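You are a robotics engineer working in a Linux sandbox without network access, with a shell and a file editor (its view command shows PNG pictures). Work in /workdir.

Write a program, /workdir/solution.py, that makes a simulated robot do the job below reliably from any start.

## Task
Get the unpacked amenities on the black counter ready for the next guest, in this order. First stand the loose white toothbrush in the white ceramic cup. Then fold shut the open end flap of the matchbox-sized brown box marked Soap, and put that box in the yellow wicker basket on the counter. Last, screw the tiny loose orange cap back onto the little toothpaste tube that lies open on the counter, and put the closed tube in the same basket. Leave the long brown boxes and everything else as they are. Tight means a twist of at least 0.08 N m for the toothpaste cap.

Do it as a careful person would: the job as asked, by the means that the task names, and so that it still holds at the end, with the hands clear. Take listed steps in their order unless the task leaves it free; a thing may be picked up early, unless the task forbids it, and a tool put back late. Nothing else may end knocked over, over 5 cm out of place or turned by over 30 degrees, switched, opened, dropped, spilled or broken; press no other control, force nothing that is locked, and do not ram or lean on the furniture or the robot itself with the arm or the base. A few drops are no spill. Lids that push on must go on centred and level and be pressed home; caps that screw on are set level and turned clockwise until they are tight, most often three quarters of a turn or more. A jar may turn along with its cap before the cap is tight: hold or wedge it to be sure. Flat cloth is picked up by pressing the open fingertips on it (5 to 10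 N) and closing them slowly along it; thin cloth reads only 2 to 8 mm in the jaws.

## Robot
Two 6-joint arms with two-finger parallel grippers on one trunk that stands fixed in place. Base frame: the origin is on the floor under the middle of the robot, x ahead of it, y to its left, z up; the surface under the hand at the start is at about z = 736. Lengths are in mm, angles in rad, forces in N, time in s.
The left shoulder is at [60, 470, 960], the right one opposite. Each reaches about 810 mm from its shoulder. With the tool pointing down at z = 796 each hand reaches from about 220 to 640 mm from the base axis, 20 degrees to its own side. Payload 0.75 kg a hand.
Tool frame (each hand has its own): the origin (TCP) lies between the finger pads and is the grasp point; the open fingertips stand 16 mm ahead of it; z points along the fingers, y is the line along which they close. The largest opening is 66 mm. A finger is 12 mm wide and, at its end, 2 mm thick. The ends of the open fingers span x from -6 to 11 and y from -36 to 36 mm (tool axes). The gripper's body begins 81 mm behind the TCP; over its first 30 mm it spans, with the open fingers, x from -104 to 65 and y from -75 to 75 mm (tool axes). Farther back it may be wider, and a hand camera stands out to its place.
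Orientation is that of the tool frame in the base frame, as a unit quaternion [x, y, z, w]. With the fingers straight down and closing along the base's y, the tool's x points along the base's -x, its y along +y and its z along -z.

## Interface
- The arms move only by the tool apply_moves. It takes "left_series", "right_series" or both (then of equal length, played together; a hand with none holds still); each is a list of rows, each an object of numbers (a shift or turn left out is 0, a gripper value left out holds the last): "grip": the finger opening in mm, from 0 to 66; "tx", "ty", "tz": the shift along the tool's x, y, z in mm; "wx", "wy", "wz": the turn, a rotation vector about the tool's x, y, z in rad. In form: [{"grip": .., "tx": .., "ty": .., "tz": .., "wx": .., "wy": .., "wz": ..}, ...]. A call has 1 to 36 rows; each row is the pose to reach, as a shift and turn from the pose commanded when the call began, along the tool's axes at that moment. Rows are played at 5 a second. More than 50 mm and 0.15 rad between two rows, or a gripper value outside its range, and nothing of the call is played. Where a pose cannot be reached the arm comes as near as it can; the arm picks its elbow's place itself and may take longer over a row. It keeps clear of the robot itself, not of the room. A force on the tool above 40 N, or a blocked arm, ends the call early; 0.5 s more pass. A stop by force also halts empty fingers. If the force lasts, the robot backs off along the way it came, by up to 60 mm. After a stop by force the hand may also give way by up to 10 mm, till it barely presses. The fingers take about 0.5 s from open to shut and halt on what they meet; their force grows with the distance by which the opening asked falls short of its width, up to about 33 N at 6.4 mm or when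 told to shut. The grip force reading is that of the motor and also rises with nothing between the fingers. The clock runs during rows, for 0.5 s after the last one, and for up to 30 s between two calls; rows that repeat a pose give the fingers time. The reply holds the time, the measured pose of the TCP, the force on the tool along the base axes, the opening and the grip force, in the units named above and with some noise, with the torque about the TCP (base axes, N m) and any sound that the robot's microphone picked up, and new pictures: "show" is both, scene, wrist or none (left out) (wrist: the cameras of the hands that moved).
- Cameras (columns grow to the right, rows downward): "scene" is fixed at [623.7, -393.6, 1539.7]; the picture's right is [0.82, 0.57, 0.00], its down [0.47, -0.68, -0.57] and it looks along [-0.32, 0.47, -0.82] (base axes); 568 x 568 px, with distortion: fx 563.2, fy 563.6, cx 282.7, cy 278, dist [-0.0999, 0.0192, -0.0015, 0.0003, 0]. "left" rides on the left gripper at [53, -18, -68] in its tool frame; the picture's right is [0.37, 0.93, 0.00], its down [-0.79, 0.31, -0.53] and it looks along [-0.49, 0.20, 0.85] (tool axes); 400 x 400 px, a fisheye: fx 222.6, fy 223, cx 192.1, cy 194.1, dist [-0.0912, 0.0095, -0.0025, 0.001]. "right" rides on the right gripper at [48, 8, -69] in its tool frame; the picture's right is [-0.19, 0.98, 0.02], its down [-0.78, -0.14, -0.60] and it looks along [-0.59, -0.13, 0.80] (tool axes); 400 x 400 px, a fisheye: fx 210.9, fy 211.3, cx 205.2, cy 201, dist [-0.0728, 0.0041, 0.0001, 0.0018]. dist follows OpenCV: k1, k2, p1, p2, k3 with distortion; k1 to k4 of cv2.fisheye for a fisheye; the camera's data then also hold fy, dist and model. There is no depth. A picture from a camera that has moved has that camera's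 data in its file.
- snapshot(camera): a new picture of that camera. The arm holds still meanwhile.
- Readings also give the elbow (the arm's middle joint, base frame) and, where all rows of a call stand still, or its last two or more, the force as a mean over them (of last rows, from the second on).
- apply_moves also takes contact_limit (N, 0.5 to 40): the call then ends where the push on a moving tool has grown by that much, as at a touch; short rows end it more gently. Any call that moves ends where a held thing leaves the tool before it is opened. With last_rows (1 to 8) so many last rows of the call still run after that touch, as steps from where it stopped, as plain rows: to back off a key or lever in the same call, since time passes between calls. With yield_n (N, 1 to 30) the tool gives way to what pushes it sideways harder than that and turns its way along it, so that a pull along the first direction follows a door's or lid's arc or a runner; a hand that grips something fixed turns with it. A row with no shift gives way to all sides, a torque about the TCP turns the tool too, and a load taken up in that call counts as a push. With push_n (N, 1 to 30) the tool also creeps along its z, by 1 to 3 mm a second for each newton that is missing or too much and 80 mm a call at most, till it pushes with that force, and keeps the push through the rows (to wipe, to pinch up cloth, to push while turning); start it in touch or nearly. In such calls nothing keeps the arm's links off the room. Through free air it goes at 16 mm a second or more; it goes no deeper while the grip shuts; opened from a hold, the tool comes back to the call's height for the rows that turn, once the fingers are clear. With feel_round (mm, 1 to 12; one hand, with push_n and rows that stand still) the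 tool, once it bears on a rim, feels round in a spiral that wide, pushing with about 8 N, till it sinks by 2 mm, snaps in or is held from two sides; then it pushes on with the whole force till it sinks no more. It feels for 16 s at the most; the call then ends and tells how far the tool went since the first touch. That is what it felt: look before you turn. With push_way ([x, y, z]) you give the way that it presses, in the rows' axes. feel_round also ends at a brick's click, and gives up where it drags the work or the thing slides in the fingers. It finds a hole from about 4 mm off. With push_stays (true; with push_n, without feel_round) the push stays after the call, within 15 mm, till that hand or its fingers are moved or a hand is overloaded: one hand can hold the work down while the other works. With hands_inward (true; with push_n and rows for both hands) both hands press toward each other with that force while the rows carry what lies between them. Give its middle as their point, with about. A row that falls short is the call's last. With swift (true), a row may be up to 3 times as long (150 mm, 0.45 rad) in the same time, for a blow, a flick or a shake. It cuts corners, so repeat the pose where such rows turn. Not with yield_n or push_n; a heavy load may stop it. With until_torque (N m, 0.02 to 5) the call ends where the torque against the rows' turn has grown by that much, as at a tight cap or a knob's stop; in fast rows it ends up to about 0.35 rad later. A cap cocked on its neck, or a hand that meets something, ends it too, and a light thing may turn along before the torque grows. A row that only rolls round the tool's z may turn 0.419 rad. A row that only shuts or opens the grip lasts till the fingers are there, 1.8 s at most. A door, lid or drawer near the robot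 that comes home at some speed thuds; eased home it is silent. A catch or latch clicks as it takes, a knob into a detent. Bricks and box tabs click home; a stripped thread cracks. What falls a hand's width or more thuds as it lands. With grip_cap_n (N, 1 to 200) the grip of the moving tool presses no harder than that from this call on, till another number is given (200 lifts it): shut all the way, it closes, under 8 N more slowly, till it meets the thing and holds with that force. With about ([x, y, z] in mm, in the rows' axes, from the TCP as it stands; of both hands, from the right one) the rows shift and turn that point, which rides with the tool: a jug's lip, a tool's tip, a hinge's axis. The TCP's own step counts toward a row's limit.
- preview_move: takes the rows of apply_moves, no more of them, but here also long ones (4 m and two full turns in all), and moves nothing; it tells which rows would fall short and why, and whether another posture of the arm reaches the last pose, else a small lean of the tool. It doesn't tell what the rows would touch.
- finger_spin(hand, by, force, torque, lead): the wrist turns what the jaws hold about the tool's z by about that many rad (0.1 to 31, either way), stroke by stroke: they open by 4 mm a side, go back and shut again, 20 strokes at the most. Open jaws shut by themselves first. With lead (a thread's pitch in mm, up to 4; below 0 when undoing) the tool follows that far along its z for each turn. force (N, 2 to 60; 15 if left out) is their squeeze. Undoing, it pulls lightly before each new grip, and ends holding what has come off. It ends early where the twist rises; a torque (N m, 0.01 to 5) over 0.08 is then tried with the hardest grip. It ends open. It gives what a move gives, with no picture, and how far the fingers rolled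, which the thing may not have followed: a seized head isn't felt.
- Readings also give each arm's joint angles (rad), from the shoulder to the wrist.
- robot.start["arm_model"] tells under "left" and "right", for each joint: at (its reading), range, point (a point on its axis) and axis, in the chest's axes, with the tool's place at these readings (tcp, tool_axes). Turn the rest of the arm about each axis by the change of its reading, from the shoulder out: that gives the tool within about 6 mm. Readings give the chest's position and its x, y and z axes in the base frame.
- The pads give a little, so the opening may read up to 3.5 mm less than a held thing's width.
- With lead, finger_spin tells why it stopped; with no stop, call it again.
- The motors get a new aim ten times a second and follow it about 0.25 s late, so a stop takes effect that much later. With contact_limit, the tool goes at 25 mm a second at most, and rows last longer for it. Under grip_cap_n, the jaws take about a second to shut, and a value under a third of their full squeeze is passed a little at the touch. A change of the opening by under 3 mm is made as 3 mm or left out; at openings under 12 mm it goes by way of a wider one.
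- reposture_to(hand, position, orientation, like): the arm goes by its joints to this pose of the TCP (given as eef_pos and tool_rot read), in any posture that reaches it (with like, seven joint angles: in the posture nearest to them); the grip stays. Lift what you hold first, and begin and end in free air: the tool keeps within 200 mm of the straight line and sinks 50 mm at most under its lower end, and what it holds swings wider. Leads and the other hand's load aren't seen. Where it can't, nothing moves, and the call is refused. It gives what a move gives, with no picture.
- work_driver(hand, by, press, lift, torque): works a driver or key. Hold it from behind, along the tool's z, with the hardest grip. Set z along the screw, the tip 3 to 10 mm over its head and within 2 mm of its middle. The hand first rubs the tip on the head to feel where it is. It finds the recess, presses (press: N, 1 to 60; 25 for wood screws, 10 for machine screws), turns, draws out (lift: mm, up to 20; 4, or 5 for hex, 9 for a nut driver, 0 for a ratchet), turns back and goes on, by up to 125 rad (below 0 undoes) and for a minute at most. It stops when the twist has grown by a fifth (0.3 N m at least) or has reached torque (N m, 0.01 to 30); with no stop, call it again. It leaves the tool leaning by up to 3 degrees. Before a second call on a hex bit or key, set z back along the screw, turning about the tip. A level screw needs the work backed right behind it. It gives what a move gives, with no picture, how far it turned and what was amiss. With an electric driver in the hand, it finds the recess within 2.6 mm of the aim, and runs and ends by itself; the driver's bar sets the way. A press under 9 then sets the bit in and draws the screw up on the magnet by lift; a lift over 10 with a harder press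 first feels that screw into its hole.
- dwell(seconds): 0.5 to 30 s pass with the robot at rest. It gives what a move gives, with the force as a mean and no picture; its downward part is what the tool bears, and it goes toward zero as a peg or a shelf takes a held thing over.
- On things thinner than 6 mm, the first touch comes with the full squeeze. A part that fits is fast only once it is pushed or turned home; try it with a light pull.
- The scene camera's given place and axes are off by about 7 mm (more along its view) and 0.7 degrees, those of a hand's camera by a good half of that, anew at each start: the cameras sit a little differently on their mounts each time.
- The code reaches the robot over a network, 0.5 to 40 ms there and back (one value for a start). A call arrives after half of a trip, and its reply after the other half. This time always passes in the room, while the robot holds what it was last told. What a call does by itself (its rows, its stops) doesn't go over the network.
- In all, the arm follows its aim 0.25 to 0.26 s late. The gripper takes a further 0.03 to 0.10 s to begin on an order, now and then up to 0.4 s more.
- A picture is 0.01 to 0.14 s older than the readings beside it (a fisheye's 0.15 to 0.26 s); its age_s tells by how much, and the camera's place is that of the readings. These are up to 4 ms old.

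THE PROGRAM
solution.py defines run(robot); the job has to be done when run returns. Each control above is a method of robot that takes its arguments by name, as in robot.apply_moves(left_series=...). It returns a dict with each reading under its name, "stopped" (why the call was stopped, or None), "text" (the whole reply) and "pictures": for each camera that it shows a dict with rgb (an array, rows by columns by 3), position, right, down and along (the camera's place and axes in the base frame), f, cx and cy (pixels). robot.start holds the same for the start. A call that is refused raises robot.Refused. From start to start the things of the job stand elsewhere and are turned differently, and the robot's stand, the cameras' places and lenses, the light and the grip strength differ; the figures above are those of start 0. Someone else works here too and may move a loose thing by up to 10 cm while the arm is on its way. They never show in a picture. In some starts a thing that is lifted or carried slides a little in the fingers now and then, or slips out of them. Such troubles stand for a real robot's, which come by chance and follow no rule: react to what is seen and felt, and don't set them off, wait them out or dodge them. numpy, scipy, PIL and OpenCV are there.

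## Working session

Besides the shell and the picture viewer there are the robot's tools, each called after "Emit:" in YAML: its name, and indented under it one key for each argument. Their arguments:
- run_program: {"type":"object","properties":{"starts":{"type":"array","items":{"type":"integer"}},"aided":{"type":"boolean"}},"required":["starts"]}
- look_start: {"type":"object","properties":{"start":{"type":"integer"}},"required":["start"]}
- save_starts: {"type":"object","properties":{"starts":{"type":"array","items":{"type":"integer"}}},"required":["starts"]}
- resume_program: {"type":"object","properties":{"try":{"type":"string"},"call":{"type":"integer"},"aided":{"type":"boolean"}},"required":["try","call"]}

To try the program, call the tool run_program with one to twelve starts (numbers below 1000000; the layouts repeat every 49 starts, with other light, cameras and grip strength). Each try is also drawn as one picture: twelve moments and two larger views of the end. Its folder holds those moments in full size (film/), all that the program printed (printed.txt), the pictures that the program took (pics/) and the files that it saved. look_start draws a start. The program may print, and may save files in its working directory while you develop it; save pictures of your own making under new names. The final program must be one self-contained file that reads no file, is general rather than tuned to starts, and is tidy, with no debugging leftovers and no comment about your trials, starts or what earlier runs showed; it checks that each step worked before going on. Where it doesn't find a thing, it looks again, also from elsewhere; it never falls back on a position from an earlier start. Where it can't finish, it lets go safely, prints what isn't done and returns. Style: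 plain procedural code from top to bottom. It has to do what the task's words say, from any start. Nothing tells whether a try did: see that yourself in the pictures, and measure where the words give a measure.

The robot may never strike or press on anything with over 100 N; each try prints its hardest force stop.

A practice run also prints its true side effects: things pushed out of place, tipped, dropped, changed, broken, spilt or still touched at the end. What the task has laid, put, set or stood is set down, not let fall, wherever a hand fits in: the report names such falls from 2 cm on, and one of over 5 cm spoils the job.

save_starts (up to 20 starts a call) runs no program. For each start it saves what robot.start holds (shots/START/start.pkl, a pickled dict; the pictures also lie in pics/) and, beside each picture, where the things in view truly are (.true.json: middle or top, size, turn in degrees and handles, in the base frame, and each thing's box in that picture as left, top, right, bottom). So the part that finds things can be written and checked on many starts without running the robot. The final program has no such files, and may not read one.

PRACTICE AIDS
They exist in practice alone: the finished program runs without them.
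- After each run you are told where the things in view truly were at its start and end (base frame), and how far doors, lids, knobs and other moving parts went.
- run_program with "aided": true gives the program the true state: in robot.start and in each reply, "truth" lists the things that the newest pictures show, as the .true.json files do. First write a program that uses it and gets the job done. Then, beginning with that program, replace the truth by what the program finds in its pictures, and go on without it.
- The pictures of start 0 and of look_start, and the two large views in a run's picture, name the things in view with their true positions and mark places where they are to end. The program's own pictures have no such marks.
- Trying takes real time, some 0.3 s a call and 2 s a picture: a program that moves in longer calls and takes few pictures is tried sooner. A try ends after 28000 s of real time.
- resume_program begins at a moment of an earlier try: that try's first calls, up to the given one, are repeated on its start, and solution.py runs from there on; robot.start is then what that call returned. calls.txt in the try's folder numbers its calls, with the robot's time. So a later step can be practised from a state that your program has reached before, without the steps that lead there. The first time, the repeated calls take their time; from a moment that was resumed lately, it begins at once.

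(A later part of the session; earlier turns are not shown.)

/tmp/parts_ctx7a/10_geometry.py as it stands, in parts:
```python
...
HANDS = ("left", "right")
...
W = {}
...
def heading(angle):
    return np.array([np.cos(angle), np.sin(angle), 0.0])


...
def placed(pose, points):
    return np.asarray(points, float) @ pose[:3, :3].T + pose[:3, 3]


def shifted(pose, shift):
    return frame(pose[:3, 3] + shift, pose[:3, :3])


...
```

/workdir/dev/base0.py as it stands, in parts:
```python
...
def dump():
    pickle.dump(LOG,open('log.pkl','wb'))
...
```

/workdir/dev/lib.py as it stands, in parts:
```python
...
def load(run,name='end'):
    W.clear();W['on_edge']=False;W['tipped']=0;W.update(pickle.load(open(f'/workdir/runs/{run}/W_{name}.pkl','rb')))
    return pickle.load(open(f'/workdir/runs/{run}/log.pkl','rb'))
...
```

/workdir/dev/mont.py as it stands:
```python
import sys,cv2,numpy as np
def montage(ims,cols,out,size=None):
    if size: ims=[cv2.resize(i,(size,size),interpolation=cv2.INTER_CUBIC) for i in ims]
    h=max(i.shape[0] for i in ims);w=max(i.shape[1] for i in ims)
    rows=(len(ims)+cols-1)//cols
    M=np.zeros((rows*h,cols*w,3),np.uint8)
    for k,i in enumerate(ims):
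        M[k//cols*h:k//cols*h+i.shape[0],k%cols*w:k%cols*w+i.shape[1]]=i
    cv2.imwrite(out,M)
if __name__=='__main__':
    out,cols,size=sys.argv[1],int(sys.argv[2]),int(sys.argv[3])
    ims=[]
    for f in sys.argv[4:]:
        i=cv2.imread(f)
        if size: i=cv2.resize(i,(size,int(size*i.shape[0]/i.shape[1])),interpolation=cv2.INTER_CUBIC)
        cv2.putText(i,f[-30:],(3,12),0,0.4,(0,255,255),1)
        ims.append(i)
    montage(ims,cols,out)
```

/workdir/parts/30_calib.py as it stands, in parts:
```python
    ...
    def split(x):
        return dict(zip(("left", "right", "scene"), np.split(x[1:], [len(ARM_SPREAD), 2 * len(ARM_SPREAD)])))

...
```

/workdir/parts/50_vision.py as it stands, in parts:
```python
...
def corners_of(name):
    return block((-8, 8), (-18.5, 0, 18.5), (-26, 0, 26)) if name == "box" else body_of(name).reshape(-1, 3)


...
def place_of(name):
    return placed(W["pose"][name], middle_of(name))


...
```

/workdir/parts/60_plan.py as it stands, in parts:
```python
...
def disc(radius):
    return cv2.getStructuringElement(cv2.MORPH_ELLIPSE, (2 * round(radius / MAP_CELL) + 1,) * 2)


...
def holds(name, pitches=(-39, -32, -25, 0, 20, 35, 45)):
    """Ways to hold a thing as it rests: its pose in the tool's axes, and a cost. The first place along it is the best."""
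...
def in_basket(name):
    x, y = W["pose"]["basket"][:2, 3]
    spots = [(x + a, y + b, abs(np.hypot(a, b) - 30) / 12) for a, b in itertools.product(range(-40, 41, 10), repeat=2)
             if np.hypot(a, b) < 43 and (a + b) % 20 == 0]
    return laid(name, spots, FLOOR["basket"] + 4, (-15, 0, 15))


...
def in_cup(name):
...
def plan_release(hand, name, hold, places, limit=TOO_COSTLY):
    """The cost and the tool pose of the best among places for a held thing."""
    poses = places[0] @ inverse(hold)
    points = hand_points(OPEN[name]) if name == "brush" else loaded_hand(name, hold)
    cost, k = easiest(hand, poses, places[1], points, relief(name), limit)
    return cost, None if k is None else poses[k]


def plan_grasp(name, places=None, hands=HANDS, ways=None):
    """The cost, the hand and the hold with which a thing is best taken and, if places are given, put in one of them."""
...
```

View /workdir/runs/059_start43/film.png

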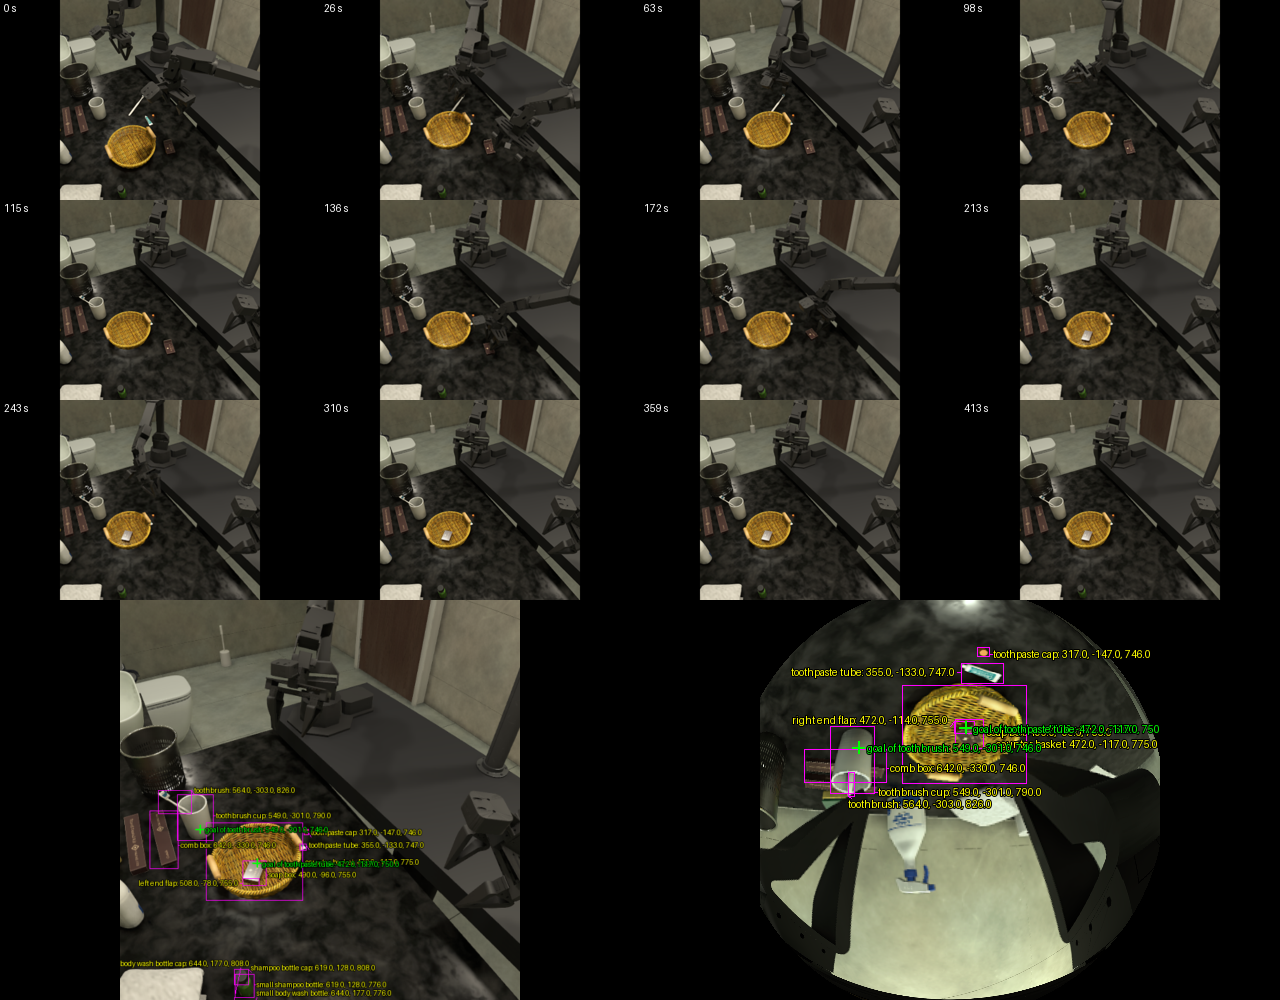

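View /workdir/runs/059_start40/film.png

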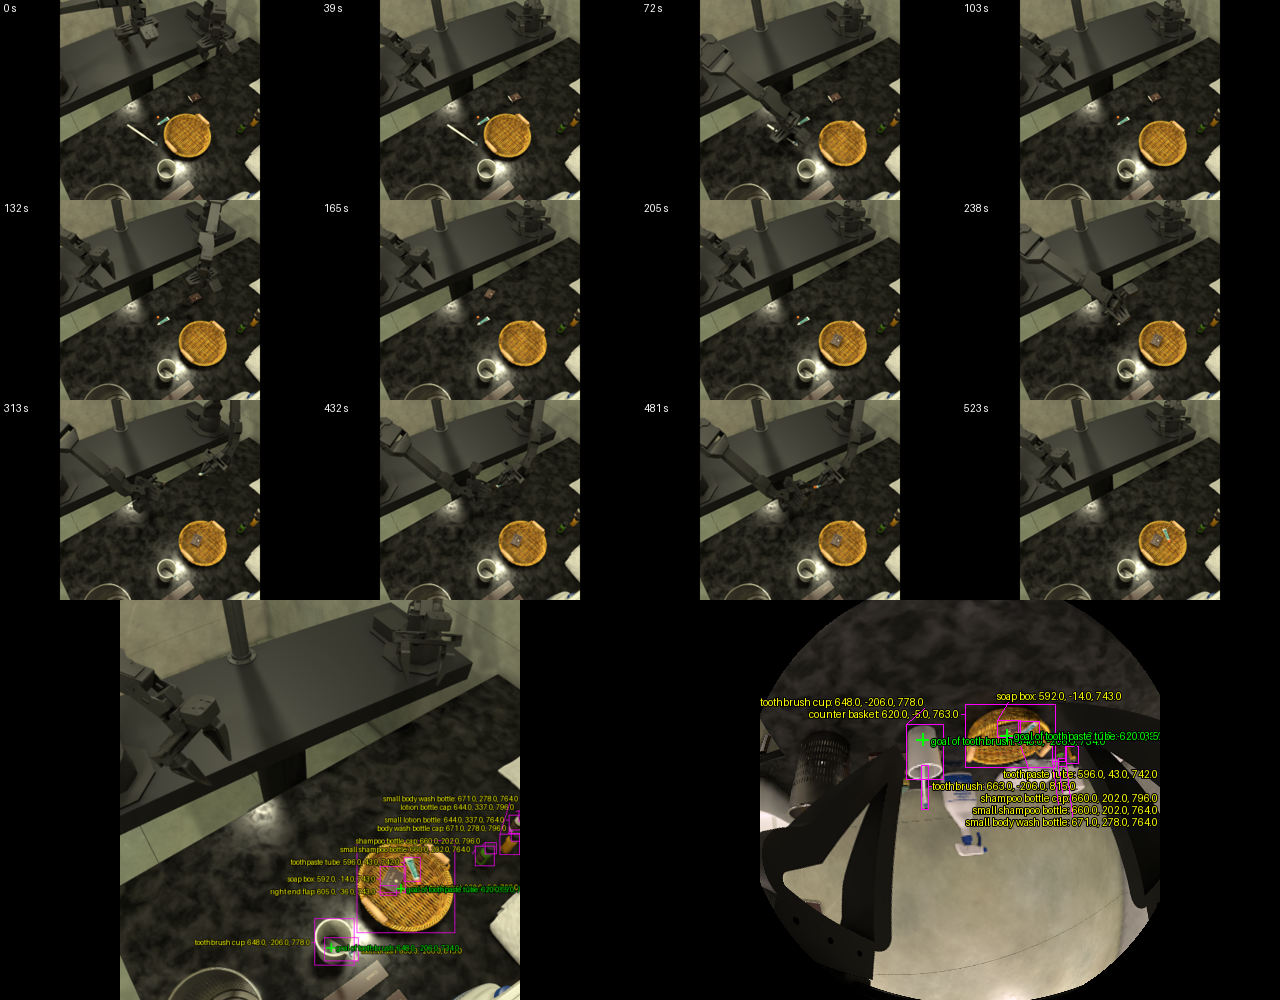

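```bash
cd /workdir && cp solution.py /tmp/final_v2.py; ls runs/059_start43 runs/059_start43/pics | head -120; cat build.sh; cat exp/full.py; ls exp dev
```

```text
runs/059_start43:
calls.txt
film
film.png
pics
printed.txt
solution.py

runs/059_start43/pics:
000_left.json
000_left.png
000_right.json
000_right.png
000_scene.json
000_scene.png
001_left.json
001_left.png
001_right.json
001_right.png
002_left.json
002_left.png
002_right.json
002_right.png
004_left.json
004_left.png
004_right.json
004_right.png
005_left.json
005_left.png
005_right.json
005_right.png
007_left.json
007_left.png
007_right.json
007_right.png
008_left.json
008_left.png
008_right.json
008_right.png
010_left.json
010_left.png
010_right.json
010_right.png
011_left.json
011_left.png
011_right.json
011_right.png
014_left.json
014_left.png
014_right.json
014_right.png
016_left.json
016_left.png
016_right.json
016_right.png
017_left.json
017_left.png
017_right.json
017_right.png
017_scene.json
017_scene.png
018_left.json
018_left.png
018_right.json
018_right.png
018_scene.json
018_scene.png
020_left.json
020_left.png
020_right.json
020_right.png
020_scene.json
020_scene.png
021_right.json
021_right.png
022_right.json
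022_right.png
033_left.json
033_left.png
033_right.json
033_right.png
033_scene.json
033_scene.png
043_left.json
043_left.png
043_right.json
043_right.png
043_scene.json
043_scene.png
044_left.json
044_left.png
044_right.json
044_right.png
045_left.json
045_left.png
045_right.json
045_right.png
047_left.json
047_left.png
047_right.json
047_right.png
047_scene.json
047_scene.png
048_left.json
048_left.png
048_right.json
048_right.png
048_scene.json
048_scene.png
050_left.json
050_left.png
050_right.json
050_right.png
050_scene.json
050_scene.png
051_left.json
051_left.png
052_left.json
052_left.png
063_left.json
#!/bin/bash
# usage: build.sh experiment.py  -> dev build of solution.py
cd /workdir; cat parts/[1-8]*.py "$@" dev/hook.py > solution.py; python3 -m py_compile solution.py
def run(robot):
    first = 0
    if robot.start['time_s'] > 0:
        resume(robot, '*/W_s?.pkl'); first = W['step'] + 1
    else:
        begin(robot)
    for number, (_, *step) in enumerate(STEPS):
        if not first <= number <= LAST: continue
        for _ in range(TRIES):
            if attempt(*step):
                break
            clear_hands()
        else:
            print("Not done:", "; ".join(words for words, *_ in STEPS[number:]))
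            return
        W['step'] = number; keep('s%d' % number)
    say('DONE')
LAST, TRIES = 5, 4
dev:
an1.py
an2.py
an3.py
an4.py
an5.py
an6.py
b2.py
base0.py
bench.py
binplan.py
binx.py
c1.py
c2.py
cam.py
cupset.py
cuptest.py
cupx.py
ed.py
h.py
hook.py
kin.py
lib.py
mont.py
moved.py
n.py
o.sh
o2.sh
p.py
pk.py
pk2.py
r.py
reg.py
rot.py
shape.py
sl.py
summ.py
t1.py
t2.py
t3.py
t4.py
t5.py
t6.py
tq.py
tw.py
x.py

exp:
e1.py
e10.py
e11.py
e12.py
e13.py
e14.py
e15.py
e16.py
e17.py
e18.py
e19.py
e2.py
e20.py
e21.py
e22.py
e23.py
e24.py
e25.py
e26.py
e27.py
e28.py
e29.py
e3.py
e30.py
e31.py
e32.py
e33.py
e34.py
e35.py
e4.py
e5.py
e6.py
e7.py
e8.py
e9.py
fault.py
full.py
m.py
```

```bash
cd /workdir; cp /tmp/final_v2.py /workdir/final_v2.py.txt; cat dev/hook.py dev/lib.py dev/ed.py dev/binplan.py; cat dev/r.py; cat dev/p.py; nproc; ls runs | tail -40 | tr '\n' ' '; ls runs/058* | head -20
```

```text
# ---- development only
import pickle, time, traceback
np.set_printoptions(suppress=True, linewidth=200, precision=2)
LOG = []
class Spy:
    def __init__(s, robot):
        s.r = robot; s.start = robot.start; s.Refused = robot.Refused; s.n = 0
        LOG.append(('start', {}, robot.start))
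    def __getattr__(s, name):
        def call(**kw):
            r = getattr(s.r, name)(**kw); s.n += 1
            LOG.append((name, kw, r))
            extra = {k: v for k, v in r.items() if not k.startswith(('left_', 'right_', 'chest')) and k not in ('text', 'time_s', 'truth', 'pictures', 'stops so far') and 'joints allow' not in k and v}
            if extra: print('  [%d]' % s.n, str(extra)[:75])
            return r
        return call
def say(*a):
    print('[%d t=%.0f]' % (W['robot'].n, W['reply'].get('time_s', -1)), *a)
def state(h):
    r = W['reply']
    return '%s p=%s F=%s T=%s op=%s/%s' % (h, tool(h)[:3, 3] - EZ * W['counter'], r[h + '_wrist_force'], r[h + '_wrist_torque'], r[h + '_opening'], r[h + '_grasp_force'])
def truth(name, r=None):
    for t in (r or W['reply']).get('truth', []):
        if t['name'] == name and 'centre' in t and ('flap' not in name or t['centre'][0] < 640 or t['now'] > 1): return t
def keep(name):
    pickle.dump({k: v for k, v in W.items() if k != 'robot'}, open('W_%s.pkl' % name, 'wb'))
    say('KEEP', name)
def restore(robot, path):
    W.clear(); W['on_edge'] = False; W['tipped'] = 0; W.update(pickle.load(open(path, 'rb'))); W['robot'] = robot; note(robot.start)
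_run = run
def run(robot):
    try:
        _run(Spy(robot))
    except Exception:
        print(traceback.format_exc())
    finally:
        pickle.dump(LOG, open('log.pkl', 'wb'))
        keep('end')
        print('\n' * 2600)
def tc():
    a, b = truth('toothpaste tube'), truth('toothpaste cap')
    if a and b: return 'tube %s %s/%s cap %s %s/%s d=%.1f' % (a['centre'], a['yaw'], a['tilt'], b['centre'], b['yaw'], b['tilt'], length(np.subtract(a['centre'], b['centre'])))
def rep(k):
    r = W['reply']; n = neck()[:3, 2]
    a, b = truth('toothpaste tube'), truth('toothpaste cap')
    say(k, cap_on_neck().round(1), 'q%.1f' % angles('right')[5], 'F%.0f' % (n @ r['right_wrist_force']), r['right_opening'], *['d=%.1f %d/%d' % (length(np.subtract(a['centre'], b['centre'])) - a['size'][2] / 2 - b['size'][2] / 2, a['tilt'], b['tilt'])] if a and b and r['pictures'] else [])
def resume(robot, pattern):
    import glob
    for f in sorted(glob.glob('/workdir/runs/' + pattern)):
        r = pickle.load(open(f, 'rb'))['reply']
        if abs(r['time_s'] - robot.start['time_s']) < 0.2 and length(np.subtract(r['right_eef_pos'], robot.start['right_eef_pos'])) < 1.5:
            return restore(robot, f)
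    raise Exception('no state')
def resume_at(robot, run, name):
    restore(robot, '/workdir/runs/%s/W_%s.pkl' % (run, name))
    L = pickle.load(open('/workdir/runs/%s/log.pkl' % run, 'rb'))
    A = {h: read_pose(L[0][2], h) for h in HANDS}
    for n, k, r in L:
        if r['time_s'] > robot.start['time_s'] + 0.2: break
        for h in HANDS:
            if h + '_series' in k:
                v = [k[h + '_series'][-1].get(a, 0) for a in ROW_KEYS]; A[h] = read_pose(r, h) if r['stopped'] else A[h] @ frame(v[:3], turn(v[3:]))
    W['aim'] = A

def attempt(action, *arguments):
    try:
        action(*arguments)
    except (Trouble, W["robot"].Refused) as trouble:
        say("Trouble:", trouble)
        return False
    return True
def _after(name, report):
    f = globals()[name]
    def g(*a, **k):
        out = f(*a, **k); report(out, *a); return out
    globals()[name] = g
_after('seated', lambda out: rep('pushed %s' % out))
_after('stroke', lambda out: print(' signs', out, end=''))
_after('advance', lambda out, s, a=0: a and print(' T%d' % (100 * -read_pose(W["reply"], "right")[:3, 2] @ W["reply"]["right_wrist_torque"]), end=''))
_after('let_go_of_cap', lambda out: rep('off %.1f' % W['depth']))
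_after('judge_cap', lambda out, v: print('  cap', W['tipped'], out))
_after('stands_in_cup', lambda out, v: print('  in cup', out))
import glob,pickle,sys,time,json,os
for f in sorted(glob.glob("/workdir/parts/[1-8]*.py")): exec(compile(open(f).read(),f,'exec'))
sys.path.insert(0,'/workdir/dev')
from mont import montage
np.set_printoptions(suppress=True,linewidth=200,precision=2)
def offline(start):
    W.clear();W['arm']={h:read_arm(start,h) for h in HANDS};W['errors']={'left':np.zeros(len(ARM_SPREAD)),'right':np.zeros(len(ARM_SPREAD)),'scene':np.zeros(6)};W['counter']=736.;W['reply']=start
def truth(r,name):
    for t in r['truth']:
        if t['name']==name and 'centre' in t: return t
def aims(L):
    A={h:read_pose(L[0][2],h) for h in HANDS};out=[]
    for n,k,r in L:
        for h in HANDS:
            if h+'_series' in k and n=='apply_moves':
                w=k[h+'_series'][-1];v=[w.get(a,0) for a in ROW_KEYS];A[h]=read_pose(r,h) if r['stopped'] else A[h]@frame(v[:3],turn(v[3:]))
        out.append(dict(A))
    return out
def load(run,name='end'):
    W.clear();W['on_edge']=False;W['tipped']=0;W.update(pickle.load(open(f'/workdir/runs/{run}/W_{name}.pkl','rb')))
    return pickle.load(open(f'/workdir/runs/{run}/log.pkl','rb'))
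def crop(v,c,half,scale,gamma=1,pts=(),lines=()):
    """zoomed crop round 3D point c; pts/lines are 3D"""
    u=pixels(v,np.array(c,float)) if len(c)==3 else np.array(c,float);n=int(2*half*scale)
    M=np.array([[scale,0,n/2-scale*u[0]],[0,scale,n/2-scale*u[1]]])
    im=cv2.warpAffine(v['picture']['rgb'][...,::-1].copy(),M,(n,n),flags=cv2.INTER_CUBIC)
    im=(255*(im/255.)**gamma).astype(np.uint8)
    f=lambda P:np.round((pixels(v,np.array(P,float))-u)*scale+n/2).astype(np.int32)
    for p in (f(pts) if len(pts) else ()):cv2.circle(im,tuple(map(int,p)),1,(0,0,255),-1)
    for l in lines:cv2.polylines(im,[f(l)],False,(0,255,0),1)
    return im
def allviews(L,n=None):
    return [dict(make_view(r,c),i=i) for i,(_,_,r) in enumerate(L[:n]) for c in r['pictures'] if 'time_s' in r]
def show(t): return (255*np.clip(t[...,::-1]/6,0,1)**.7).astype(np.uint8)
def jac(h,q):
    P=forward(h,q);return np.array([np.r_[(forward(h,q+s)[:3,3]-P[:3,3])/1000,turn_of(forward(h,q+s)[:3,:3]@P[:3,:3].T)]*1e5 for s in np.eye(6)*1e-5]).T
def taus(r,h):
    return jac(h,read_angles(r,h)).T@np.r_[r.get(h+'_mean force',r[h+'_wrist_force']),r[h+'_wrist_torque']]
def overlay(v,bodies,c,half,scale,gamma=.7):
    pts=[outline(v,b)[0]@b.reshape(-1,3) for b in bodies]
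    return crop(v,c,half,scale,gamma,pts=np.concatenate(pts))
COL=[(255,0,0),(0,160,0),(0,0,255),(200,0,200),(0,170,220),(180,180,0),(0,0,0),(120,120,120)]
def plot(Y,w=1000,h=260,lo=None,hi=None):
    Y=np.array(Y,float);lo=Y.min() if lo is None else lo;hi=Y.max() if hi is None else hi;im=np.full((h,w,3),255,np.uint8)
    cv2.line(im,(0,int((hi)/(hi-lo)*(h-1))),(w,int((hi)/(hi-lo)*(h-1))),(220,220,220))
    for k,y in enumerate(Y.T):cv2.polylines(im,[np.c_[np.linspace(0,w-1,len(y)),(hi-y)/(hi-lo)*(h-1)].astype(np.int32)],False,COL[k%8],1,cv2.LINE_AA)
    cv2.putText(im,'%.2f..%.2f'%(lo,hi),(3,12),0,.4,(0,0,0));return im
import re
def sub(path, old, new):
    path='/workdir/parts/'+[f for f in __import__('os').listdir('/workdir/parts') if f.startswith(str(path))][0]
    s=open(path).read(); assert s.count(old)==1,(path,old,s.count(old)); open(path,'w').write(s.replace(old,new))
def func(name, new):
    import glob
    for path in glob.glob('/workdir/parts/*.py'):
        s=open(path).read()
        if '\ndef %s('%name in s:
            a=s.index('\ndef %s('%name)+1; m=re.search(r'\n\n\n|\Z', s[a:]); b=a+m.end()
            open(path,'w').write(s[:a]+(new.strip('\n')+'\n\n\n' if new.strip() else '')+s[b:]); return
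    raise Exception('no '+name)
exec(open('/workdir/dev/lib.py').read())
D=pickle.load(open('/tmp/binx.pkl','rb'));seen=set()
for run,(b,*_) in D.items():
    lay=int(run[9:])%49
    if lay in seen: continue
    seen.add(lay)
    W.clear();W.update(on_edge=False,tipped=0,shut=False);W.update(pickle.load(open(f'runs/{run}/W_s0.pkl','rb')))
    if len(W['pose'])<6: continue
    c=np.array(b['centre']);top=c[2]+b['size'][2]/2;R=b['size'][0]/2;o=''
    for wt in (0,1):
        W['berth']=wt*cv2.dilate(W['clutter'],disc(54))
        pl=in_cup('brush');cost,hand,hold=plan_grasp('brush',pl)
        q=W['angles'][hand];W['angles'][hand]=angles_for(hand,W['pose']['brush']@inverse(hold))
        P=plan_release(hand,'brush',hold,pl)[1];W['angles'][hand]=q
        Q=np.vstack([placed(p,hand_points(30)) for p in (P,P@frame(-70*EZ))])
        o+=' %.1f/%d,%.1f'%(cost,np.hypot(np.maximum(np.linalg.norm(Q[:,:2]-c[:2],axis=1)-R,0),np.maximum(Q[:,2]-top,0)).min(),plan_grasp('box',in_basket('box'))[0])
    print(lay,o,end=' | ',flush=True)
# r.py prefix: compact result per run from logs
import re,glob,sys
for d in sorted(glob.glob('/workdir/runs/%s*'%sys.argv[1])):
    t=open(d+'/printed.txt',errors='replace').read();o=[]
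    for l in t.splitlines():
        l=re.sub(r'\[ +','[',re.sub(r' +',' ',l.strip()))
        if re.search('Trouble|Not done|unseen|Error|DONE|thud|crack',l): o.append(l[:110])
        elif 'pushed' in l: o.append('P'+l.split('pushed ')[1][0]+''.join(l.split('d=')[1:]))
        elif ' off ' in l: o.append('o'+l.split(' off ')[1].split()[0]+'/'+''.join(l.split('d=')[1:]).split(' ')[0]+' T%d'%max(map(int,re.findall(r'T(-?\d+)',l) or [0]))+''.join('s'+x for x in re.findall(r'signs (\d)',l)))
        elif l.startswith('cap') and l!='cap 0 True' or l=='in cup False': o.append(l)
    print(d.split('_start')[-1]+':',' | '.join(o))
# usage: p.py run first last [cams] [size] [half]: montage of the program's pictures
exec(open('/workdir/dev/lib.py').read())
run=sys.argv[1];L=load(run);a,b=int(sys.argv[2]),int(sys.argv[3])
cams=sys.argv[4] if len(sys.argv)>4 else 'lr';size=int(sys.argv[5]) if len(sys.argv)>5 else 200;half=float(sys.argv[6]) if len(sys.argv)>6 else 130
ims=[]
for i,(_,k,r) in enumerate(L):
    if a<=i<=b:
        for c in r['pictures']:
            if c[0] in cams:
                v=make_view(r,c)
                im=crop(v,[310,330],230,size/460,.7) if c=='scene' else crop(v,placed(v['hands'][c][0],[0,0,20]) if half<200 else [200,200],half,size/2/half,.7)
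                cv2.putText(im,'%d%s'%(i,c[0]),(3,12),0,.45,(0,255,255));ims.append(im)
montage(ims,min(len(ims),1000//size),'/tmp/a.png')
2
055_start5400 055_start5891 055_start981 056_start10310 056_start10801 056_start11292 056_start11783 056_start6382 056_start6873 056_start7364 056_start7855 056_start8346 056_start8837 056_start9328 056_start9819 057_start10801 058_start12274 058_start12618 058_start12962 058_start13306 058_start13650 058_start13994 058_start14338 058_start14682 058_start32 058_start33 058_start34 058_start35 059_start36 059_start37 059_start38 059_start39 059_start40 059_start41 059_start42 059_start43 059_start44 059_start45 059_start46 059_start47 runs/058_start12274:
W_end.pkl
W_s0.pkl
W_s1.pkl
W_s2.pkl
W_s3.pkl
W_s4.pkl
W_s5.pkl
calls.txt
film
film.png
log.pkl
pics
printed.txt
solution.py

runs/058_start12618:
W_end.pkl
W_s0.pkl
W_s1.pkl
```

```bash
cd /workdir && python - <<'E'
import json,glob
seen={}
for f in sorted(glob.glob('shots/*/pics/*scene.true.json')):
    d=json.load(open(f))
    d=d if isinstance(d,list) else d.get('things',d)
    for t in d:
        n=t.get('name')
        if n in('counter basket',):
            print(f.split('/')[1],{k:v for k,v in t.items() if k not in('name','box')})
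E
```

```text
0 {'centre': [539.0, 101.0, 771.0], 'size': [206.0, 212.0, 70.0], 'yaw': 82.0, 'tilt': 0, 'foot_top_z': [736.0, 806.0]}
1 {'centre': [589.0, 8.0, 768.0], 'size': [206.0, 212.0, 70.0], 'yaw': -112.0, 'tilt': 0, 'foot_top_z': [733.0, 803.0]}
10 {'centre': [570.0, -8.0, 773.0], 'size': [206.0, 212.0, 70.0], 'yaw': 19.0, 'tilt': 0, 'foot_top_z': [738.0, 808.0]}
11 {'centre': [557.0, -76.0, 768.0], 'size': [206.0, 212.0, 70.0], 'yaw': -97.0, 'tilt': 0, 'foot_top_z': [733.0, 803.0]}
12 {'centre': [595.0, 19.0, 776.0], 'size': [206.0, 212.0, 70.0], 'yaw': -92.0, 'tilt': 0, 'foot_top_z': [741.0, 811.0]}
13 {'centre': [519.0, -17.0, 777.0], 'size': [206.0, 212.0, 70.0], 'yaw': 136.0, 'tilt': 0, 'foot_top_z': [742.0, 812.0]}
14 {'centre': [599.0, 33.0, 776.0], 'size': [206.0, 212.0, 70.0], 'yaw': -7.0, 'tilt': 0, 'foot_top_z': [741.0, 811.0]}
15 {'centre': [608.0, -33.0, 768.0], 'size': [206.0, 212.0, 70.0], 'yaw': -85.0, 'tilt': 0, 'foot_top_z': [733.0, 803.0]}
16 {'centre': [614.0, 64.0, 766.0], 'size': [206.0, 212.0, 70.0], 'yaw': -21.0, 'tilt': 0, 'foot_top_z': [731.0, 801.0]}
17 {'centre': [524.0, 66.0, 772.0], 'size': [206.0, 212.0, 70.0], 'yaw': 26.0, 'tilt': 0, 'foot_top_z': [737.0, 807.0]}
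18 {'centre': [590.0, 21.0, 775.0], 'size': [206.0, 212.0, 70.0], 'yaw': -158.0, 'tilt': 0, 'foot_top_z': [740.0, 810.0]}
19 {'centre': [540.0, -2.0, 765.0], 'size': [206.0, 212.0, 70.0], 'yaw': 139.0, 'tilt': 0, 'foot_top_z': [730.0, 800.0]}
2 {'centre': [596.0, 70.0, 764.0], 'size': [206.0, 212.0, 70.0], 'yaw': 95.0, 'tilt': 0, 'foot_top_z': [729.0, 799.0]}
3 {'centre': [572.0, -6.0, 764.0], 'size': [206.0, 212.0, 70.0], 'yaw': -11.0, 'tilt': 0, 'foot_top_z': [729.0, 799.0]}
4 {'centre': [571.0, -43.0, 763.0], 'size': [206.0, 212.0, 70.0], 'yaw': -2.0, 'tilt': 0, 'foot_top_z': [728.0, 798.0]}
5 {'centre': [553.0, 89.0, 769.0], 'size': [206.0, 212.0, 70.0], 'yaw': 19.0, 'tilt': 0, 'foot_top_z': [734.0, 804.0]}
6 {'centre': [499.0, 41.0, 778.0], 'size': [206.0, 212.0, 70.0], 'yaw': -90.0, 'tilt': 0, 'foot_top_z': [743.0, 813.0]}
7 {'centre': [502.0, -10.0, 764.0], 'size': [206.0, 212.0, 70.0], 'yaw': 19.0, 'tilt': 0, 'foot_top_z': [729.0, 799.0]}
8 {'centre': [524.0, 1.0, 768.0], 'size': [206.0, 212.0, 70.0], 'yaw': -170.0, 'tilt': 0, 'foot_top_z': [733.0, 803.0]}
9 {'centre': [602.0, -16.0, 777.0], 'size': [206.0, 212.0, 70.0], 'yaw': -33.0, 'tilt': 0, 'foot_top_z': [742.0, 812.0]}
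```

```bash
cd /workdir && cat > dev/events.py <<'E'
# things that jumped while no hand was near
import glob,pickle,numpy as np,re
names=('counter basket','toothbrush','toothbrush cup','soap box','toothpaste tube','toothpaste cap')
seen=set();n=0;states={}
for d in sorted(glob.glob('runs/0[3-5]*_start*'),reverse=True):
    s=int(d.split('start')[1])
    if s in seen: continue
    try:L=pickle.load(open(d+'/log.pkl','rb'))
    except Exception: continue
    if L[0][2]['time_s']>0 or len(L)<100 or 'truth' not in L[0][2]: continue
    seen.add(s);n+=1;last={};near={}
    for i,(_,k,r) in enumerate(L):
        for m,t in last.items():
            if min(np.linalg.norm(np.subtract(r[h+'_eef_pos'],t['centre'])) for h in('left','right'))<(45 if m!='toothbrush' else 58): near[m]=True
        for t in r.get('truth',[]):
            m=t['name']
            if m in names and 'centre' in t:
                if m in last and not near.get(m):
                    dd=np.subtract(t['centre'],last[m]['centre'])
                    if np.linalg.norm(dd)>12: print(d[5:],m,i,'t%.0f'%r['time_s'],last[m]['centre'][:2],dd[:2],'%.0f'%np.linalg.norm(dd),t['yaw']-last[m]['yaw'],flush=True)
                last[m]=t
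    try:
        w=pickle.load(open(d+'/W_s0.pkl','rb'))
        if len(w['pose'])==6 and s%49 not in states and 'clutter' in w:
            w['reply']={k:v for k,v in w['reply'].items() if k!='pictures'}
            things={}
            for _,k,r in L[:20]:
                for t in r.get('truth',[]):
                    if 'centre' in t and 'size' in t: things[t['name']]=t
            states[s%49]=({k:v for k,v in w.items() if k not in('views','chart')},things)
    except Exception as e: pass
pickle.dump(states,open('/tmp/states.pkl','wb'))
print(n,'starts',len(states),'states')
E
time python dev/events.py
```

```text
056_start9819 toothbrush 16 t69 [359.0, -236.0] [ 73. -16.] 75 1.0
056_start11292 toothbrush 17 t72 [357.0, -219.0] [ 53. -37.] 65 -2.0
055_start981 toothbrush 17 t71 [465.0, -210.0] [-65. -12.] 66 -1.0
048_start52 toothbrush 14 t64 [451.0, -185.0] [  5. -51.] 51 0.0
045_start11 toothbrush 17 t72 [381.0, -254.0] [-67.  60.] 90 -2.0
74 starts 36 states
real	0m18.742s
user	0m3.557s
sys	0m2.590s
```

```bash
cd /workdir && cat > dev/mc.py <<'E'
# Monte Carlo: move one thing 50-100 mm and see what the planner makes of it
exec(open('/workdir/dev/lib.py').read())
import copy
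S=pickle.load(open('/tmp/states.pkl','rb'));rng=np.random.default_rng(int(sys.argv[3]) if len(sys.argv)>3 else 0)
OURS={'counter basket','toothbrush','toothbrush cup','soap box','toothpaste tube','toothpaste cap','soap bar'}
def hull(n): return cv2.convexHull((placed(W['pose'][n],corners_of(n)*(0.95 if n=='basket' else 1))[:,:2]).astype(np.float32))
def setup(lay):
    W.clear();W.update(on_edge=False,tipped=0,shut=False);W.update(copy.deepcopy(S[lay][0]));W['berth']=cv2.dilate(W['clutter'],disc(54))
def scatter(lay,name):
    p0=W['pose'][name]
    others=[hull(n) for n in W['pose'] if n!=name]+[cv2.boxPoints((tuple(t['centre'][:2]),tuple(t['size'][:2]),t['yaw'])) for m,t in S[lay][1].items() if m not in OURS and 'flap' not in m and t['centre'][2]>W['counter'] and max(t['size'])<500]
    for _ in range(200):
        d=heading(rng.uniform(0,6.3))*rng.uniform(50,100);W['pose'][name]=shifted(p0,d)
        if hull(name)[:,0,0].min()>270 and place_of(name)[0]<650 and all(cv2.intersectConvexConvex(hull(name),o)[0]<=0 for o in others): return d
def costs():
    o={}
    def two(name,targets):
        direct=plan_grasp(name,targets)[0]
        return direct if direct<8 else min(direct,4+min(c+plan_release(h,name,hold,targets)[0] for h in HANDS for hold,c in holds(name)))
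    o['g_brush']=plan_grasp('brush')[0];o['p_brush']=two('brush',in_cup('brush'));del W['pose']['brush']
    o['g_box']=plan_grasp('box')[0];W['shut']=True;o['p_box']=two('box',in_basket('box'));del W['pose']['box']
    o['g_cap']=plan_grasp('cap')[0];o['g_tube']=plan_grasp('tube')[0]
    return o
if __name__=='__main__':
  for name in sys.argv[1].split(','):
    R=[]
    for k in range(int(sys.argv[2])):
        lay=list(S)[k%len(S)];setup(lay);d=scatter(lay,name)
        if d is None: continue
        at=place_of(name)[:2];o=costs();R.append(list(o.values()))
        if max(o.values())>12: print(' ',name,lay,d[:2].round(),at.round(),{a:round(float(b)) for a,b in o.items() if b>12},flush=True)
    R=np.array(R);print(name,len(R),list(o),'>12:',(R>12).sum(0),'>=25:',(R>=25).sum(0),flush=True)
E
export OMP_NUM_THREADS=1 OPENBLAS_NUM_THREADS=1; (timeout 560 python dev/mc.py basket 108 > /tmp/mc1.txt 2>&1 &  timeout 560 python dev/mc.py brush,cup,box,tube,cap 36 > /tmp/mc2.txt 2>&1; wait); cat /tmp/mc1.txt /tmp/mc2.txt
```

```text
  basket 31 [-39. -73.] [497.  19.] {'g_tube': 25}
  basket 30 [-51. -46.] [527.  -0.] {'g_tube': 25}
  basket 24 [ 38. -37.] [644.  34.] {'p_box': 15}
  basket 18 [-86.  27.] [503.  51.] {'g_box': 25}
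  basket 13 [-66. -71.] [454. -90.] {'g_tube': 25}
  basket 23 [-22. -94.] [ 542. -130.] {'g_tube': 25}
  basket 10 [-38. -34.] [533. -43.] {'g_tube': 25}
  basket 9 [ 48. -22.] [650. -31.] {'p_box': 25}
  basket 4 [46. 46.] [619.   1.] {'p_box': 18}
  basket 15 [26. 72.] [640.  35.] {'p_box': 19}
  basket 23 [-27. -53.] [537. -89.] {'g_tube': 25}
  basket 9 [48. 24.] [649.  15.] {'p_box': 13}
  basket 8 [-30. -59.] [497. -60.] {'g_tube': 25}
  basket 2 [ 40. -37.] [635.  31.] {'p_box': 17}
  basket 30 [ 64. -37.] [642.   9.] {'p_box': 25}
  basket 25 [-36. -84.] [536. -63.] {'g_tube': 25}
  basket 15 [34. 87.] [648.  50.] {'p_box': 16}
  basket 11 [-16. -81.] [ 551. -156.] {'g_tube': 25}
  basket 10 [-41. -35.] [531. -43.] {'g_tube': 25}
basket 108 ['g_brush', 'p_brush', 'g_box', 'p_box', 'g_cap', 'g_tube'] >12: [ 0  0  1  8  0 10] >=25: [ 0  0  1  2  0 10]
  brush 18 [30. 92.] [514. -71.] {'g_brush': 14}
  brush 15 [-88. -17.] [ 374. -221.] {'p_box': 12}
brush 36 ['g_brush', 'p_brush', 'g_box', 'p_box', 'g_cap', 'g_tube'] >12: [1 0 0 1 0 0] >=25: [0 0 0 0 0 0]
  cup 15 [-87.  -1.] [ 526. -237.] {'p_box': 12}
cup 36 ['g_brush', 'p_brush', 'g_box', 'p_box', 'g_cap', 'g_tube'] >12: [0 0 0 1 0 0] >=25: [0 0 0 0 0 0]
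  box 15 [13. 77.] [411. 194.] {'p_box': 12}
box 36 ['g_brush', 'p_brush', 'g_box', 'p_box', 'g_cap', 'g_tube'] >12: [0 0 0 1 0 0] >=25: [0 0 0 0 0 0]
  tube 25 [37. 70.] [443.   0.] {'g_tube': 25}
  tube 15 [-69.  41.] [342. -48.] {'p_box': 12}
  tube 1 [48. 81.] [449.   9.] {'g_tube': 13}
  tube 10 [26. 78.] [443. -12.] {'g_tube': 25}
tube 36 ['g_brush', 'p_brush', 'g_box', 'p_box', 'g_cap', 'g_tube'] >12: [0 0 0 1 0 3] >=25: [0 0 0 0 0 2]
  cap 33 [82. 46.] [383. -64.] {'g_cap': 25}
  cap 15 [30. 84.] [402. -20.] {'p_box': 12}
cap 36 ['g_brush', 'p_brush', 'g_box', 'p_box', 'g_cap', 'g_tube'] >12: [0 0 0 1 1 0] >=25: [0 0 0 0 1 0]
```

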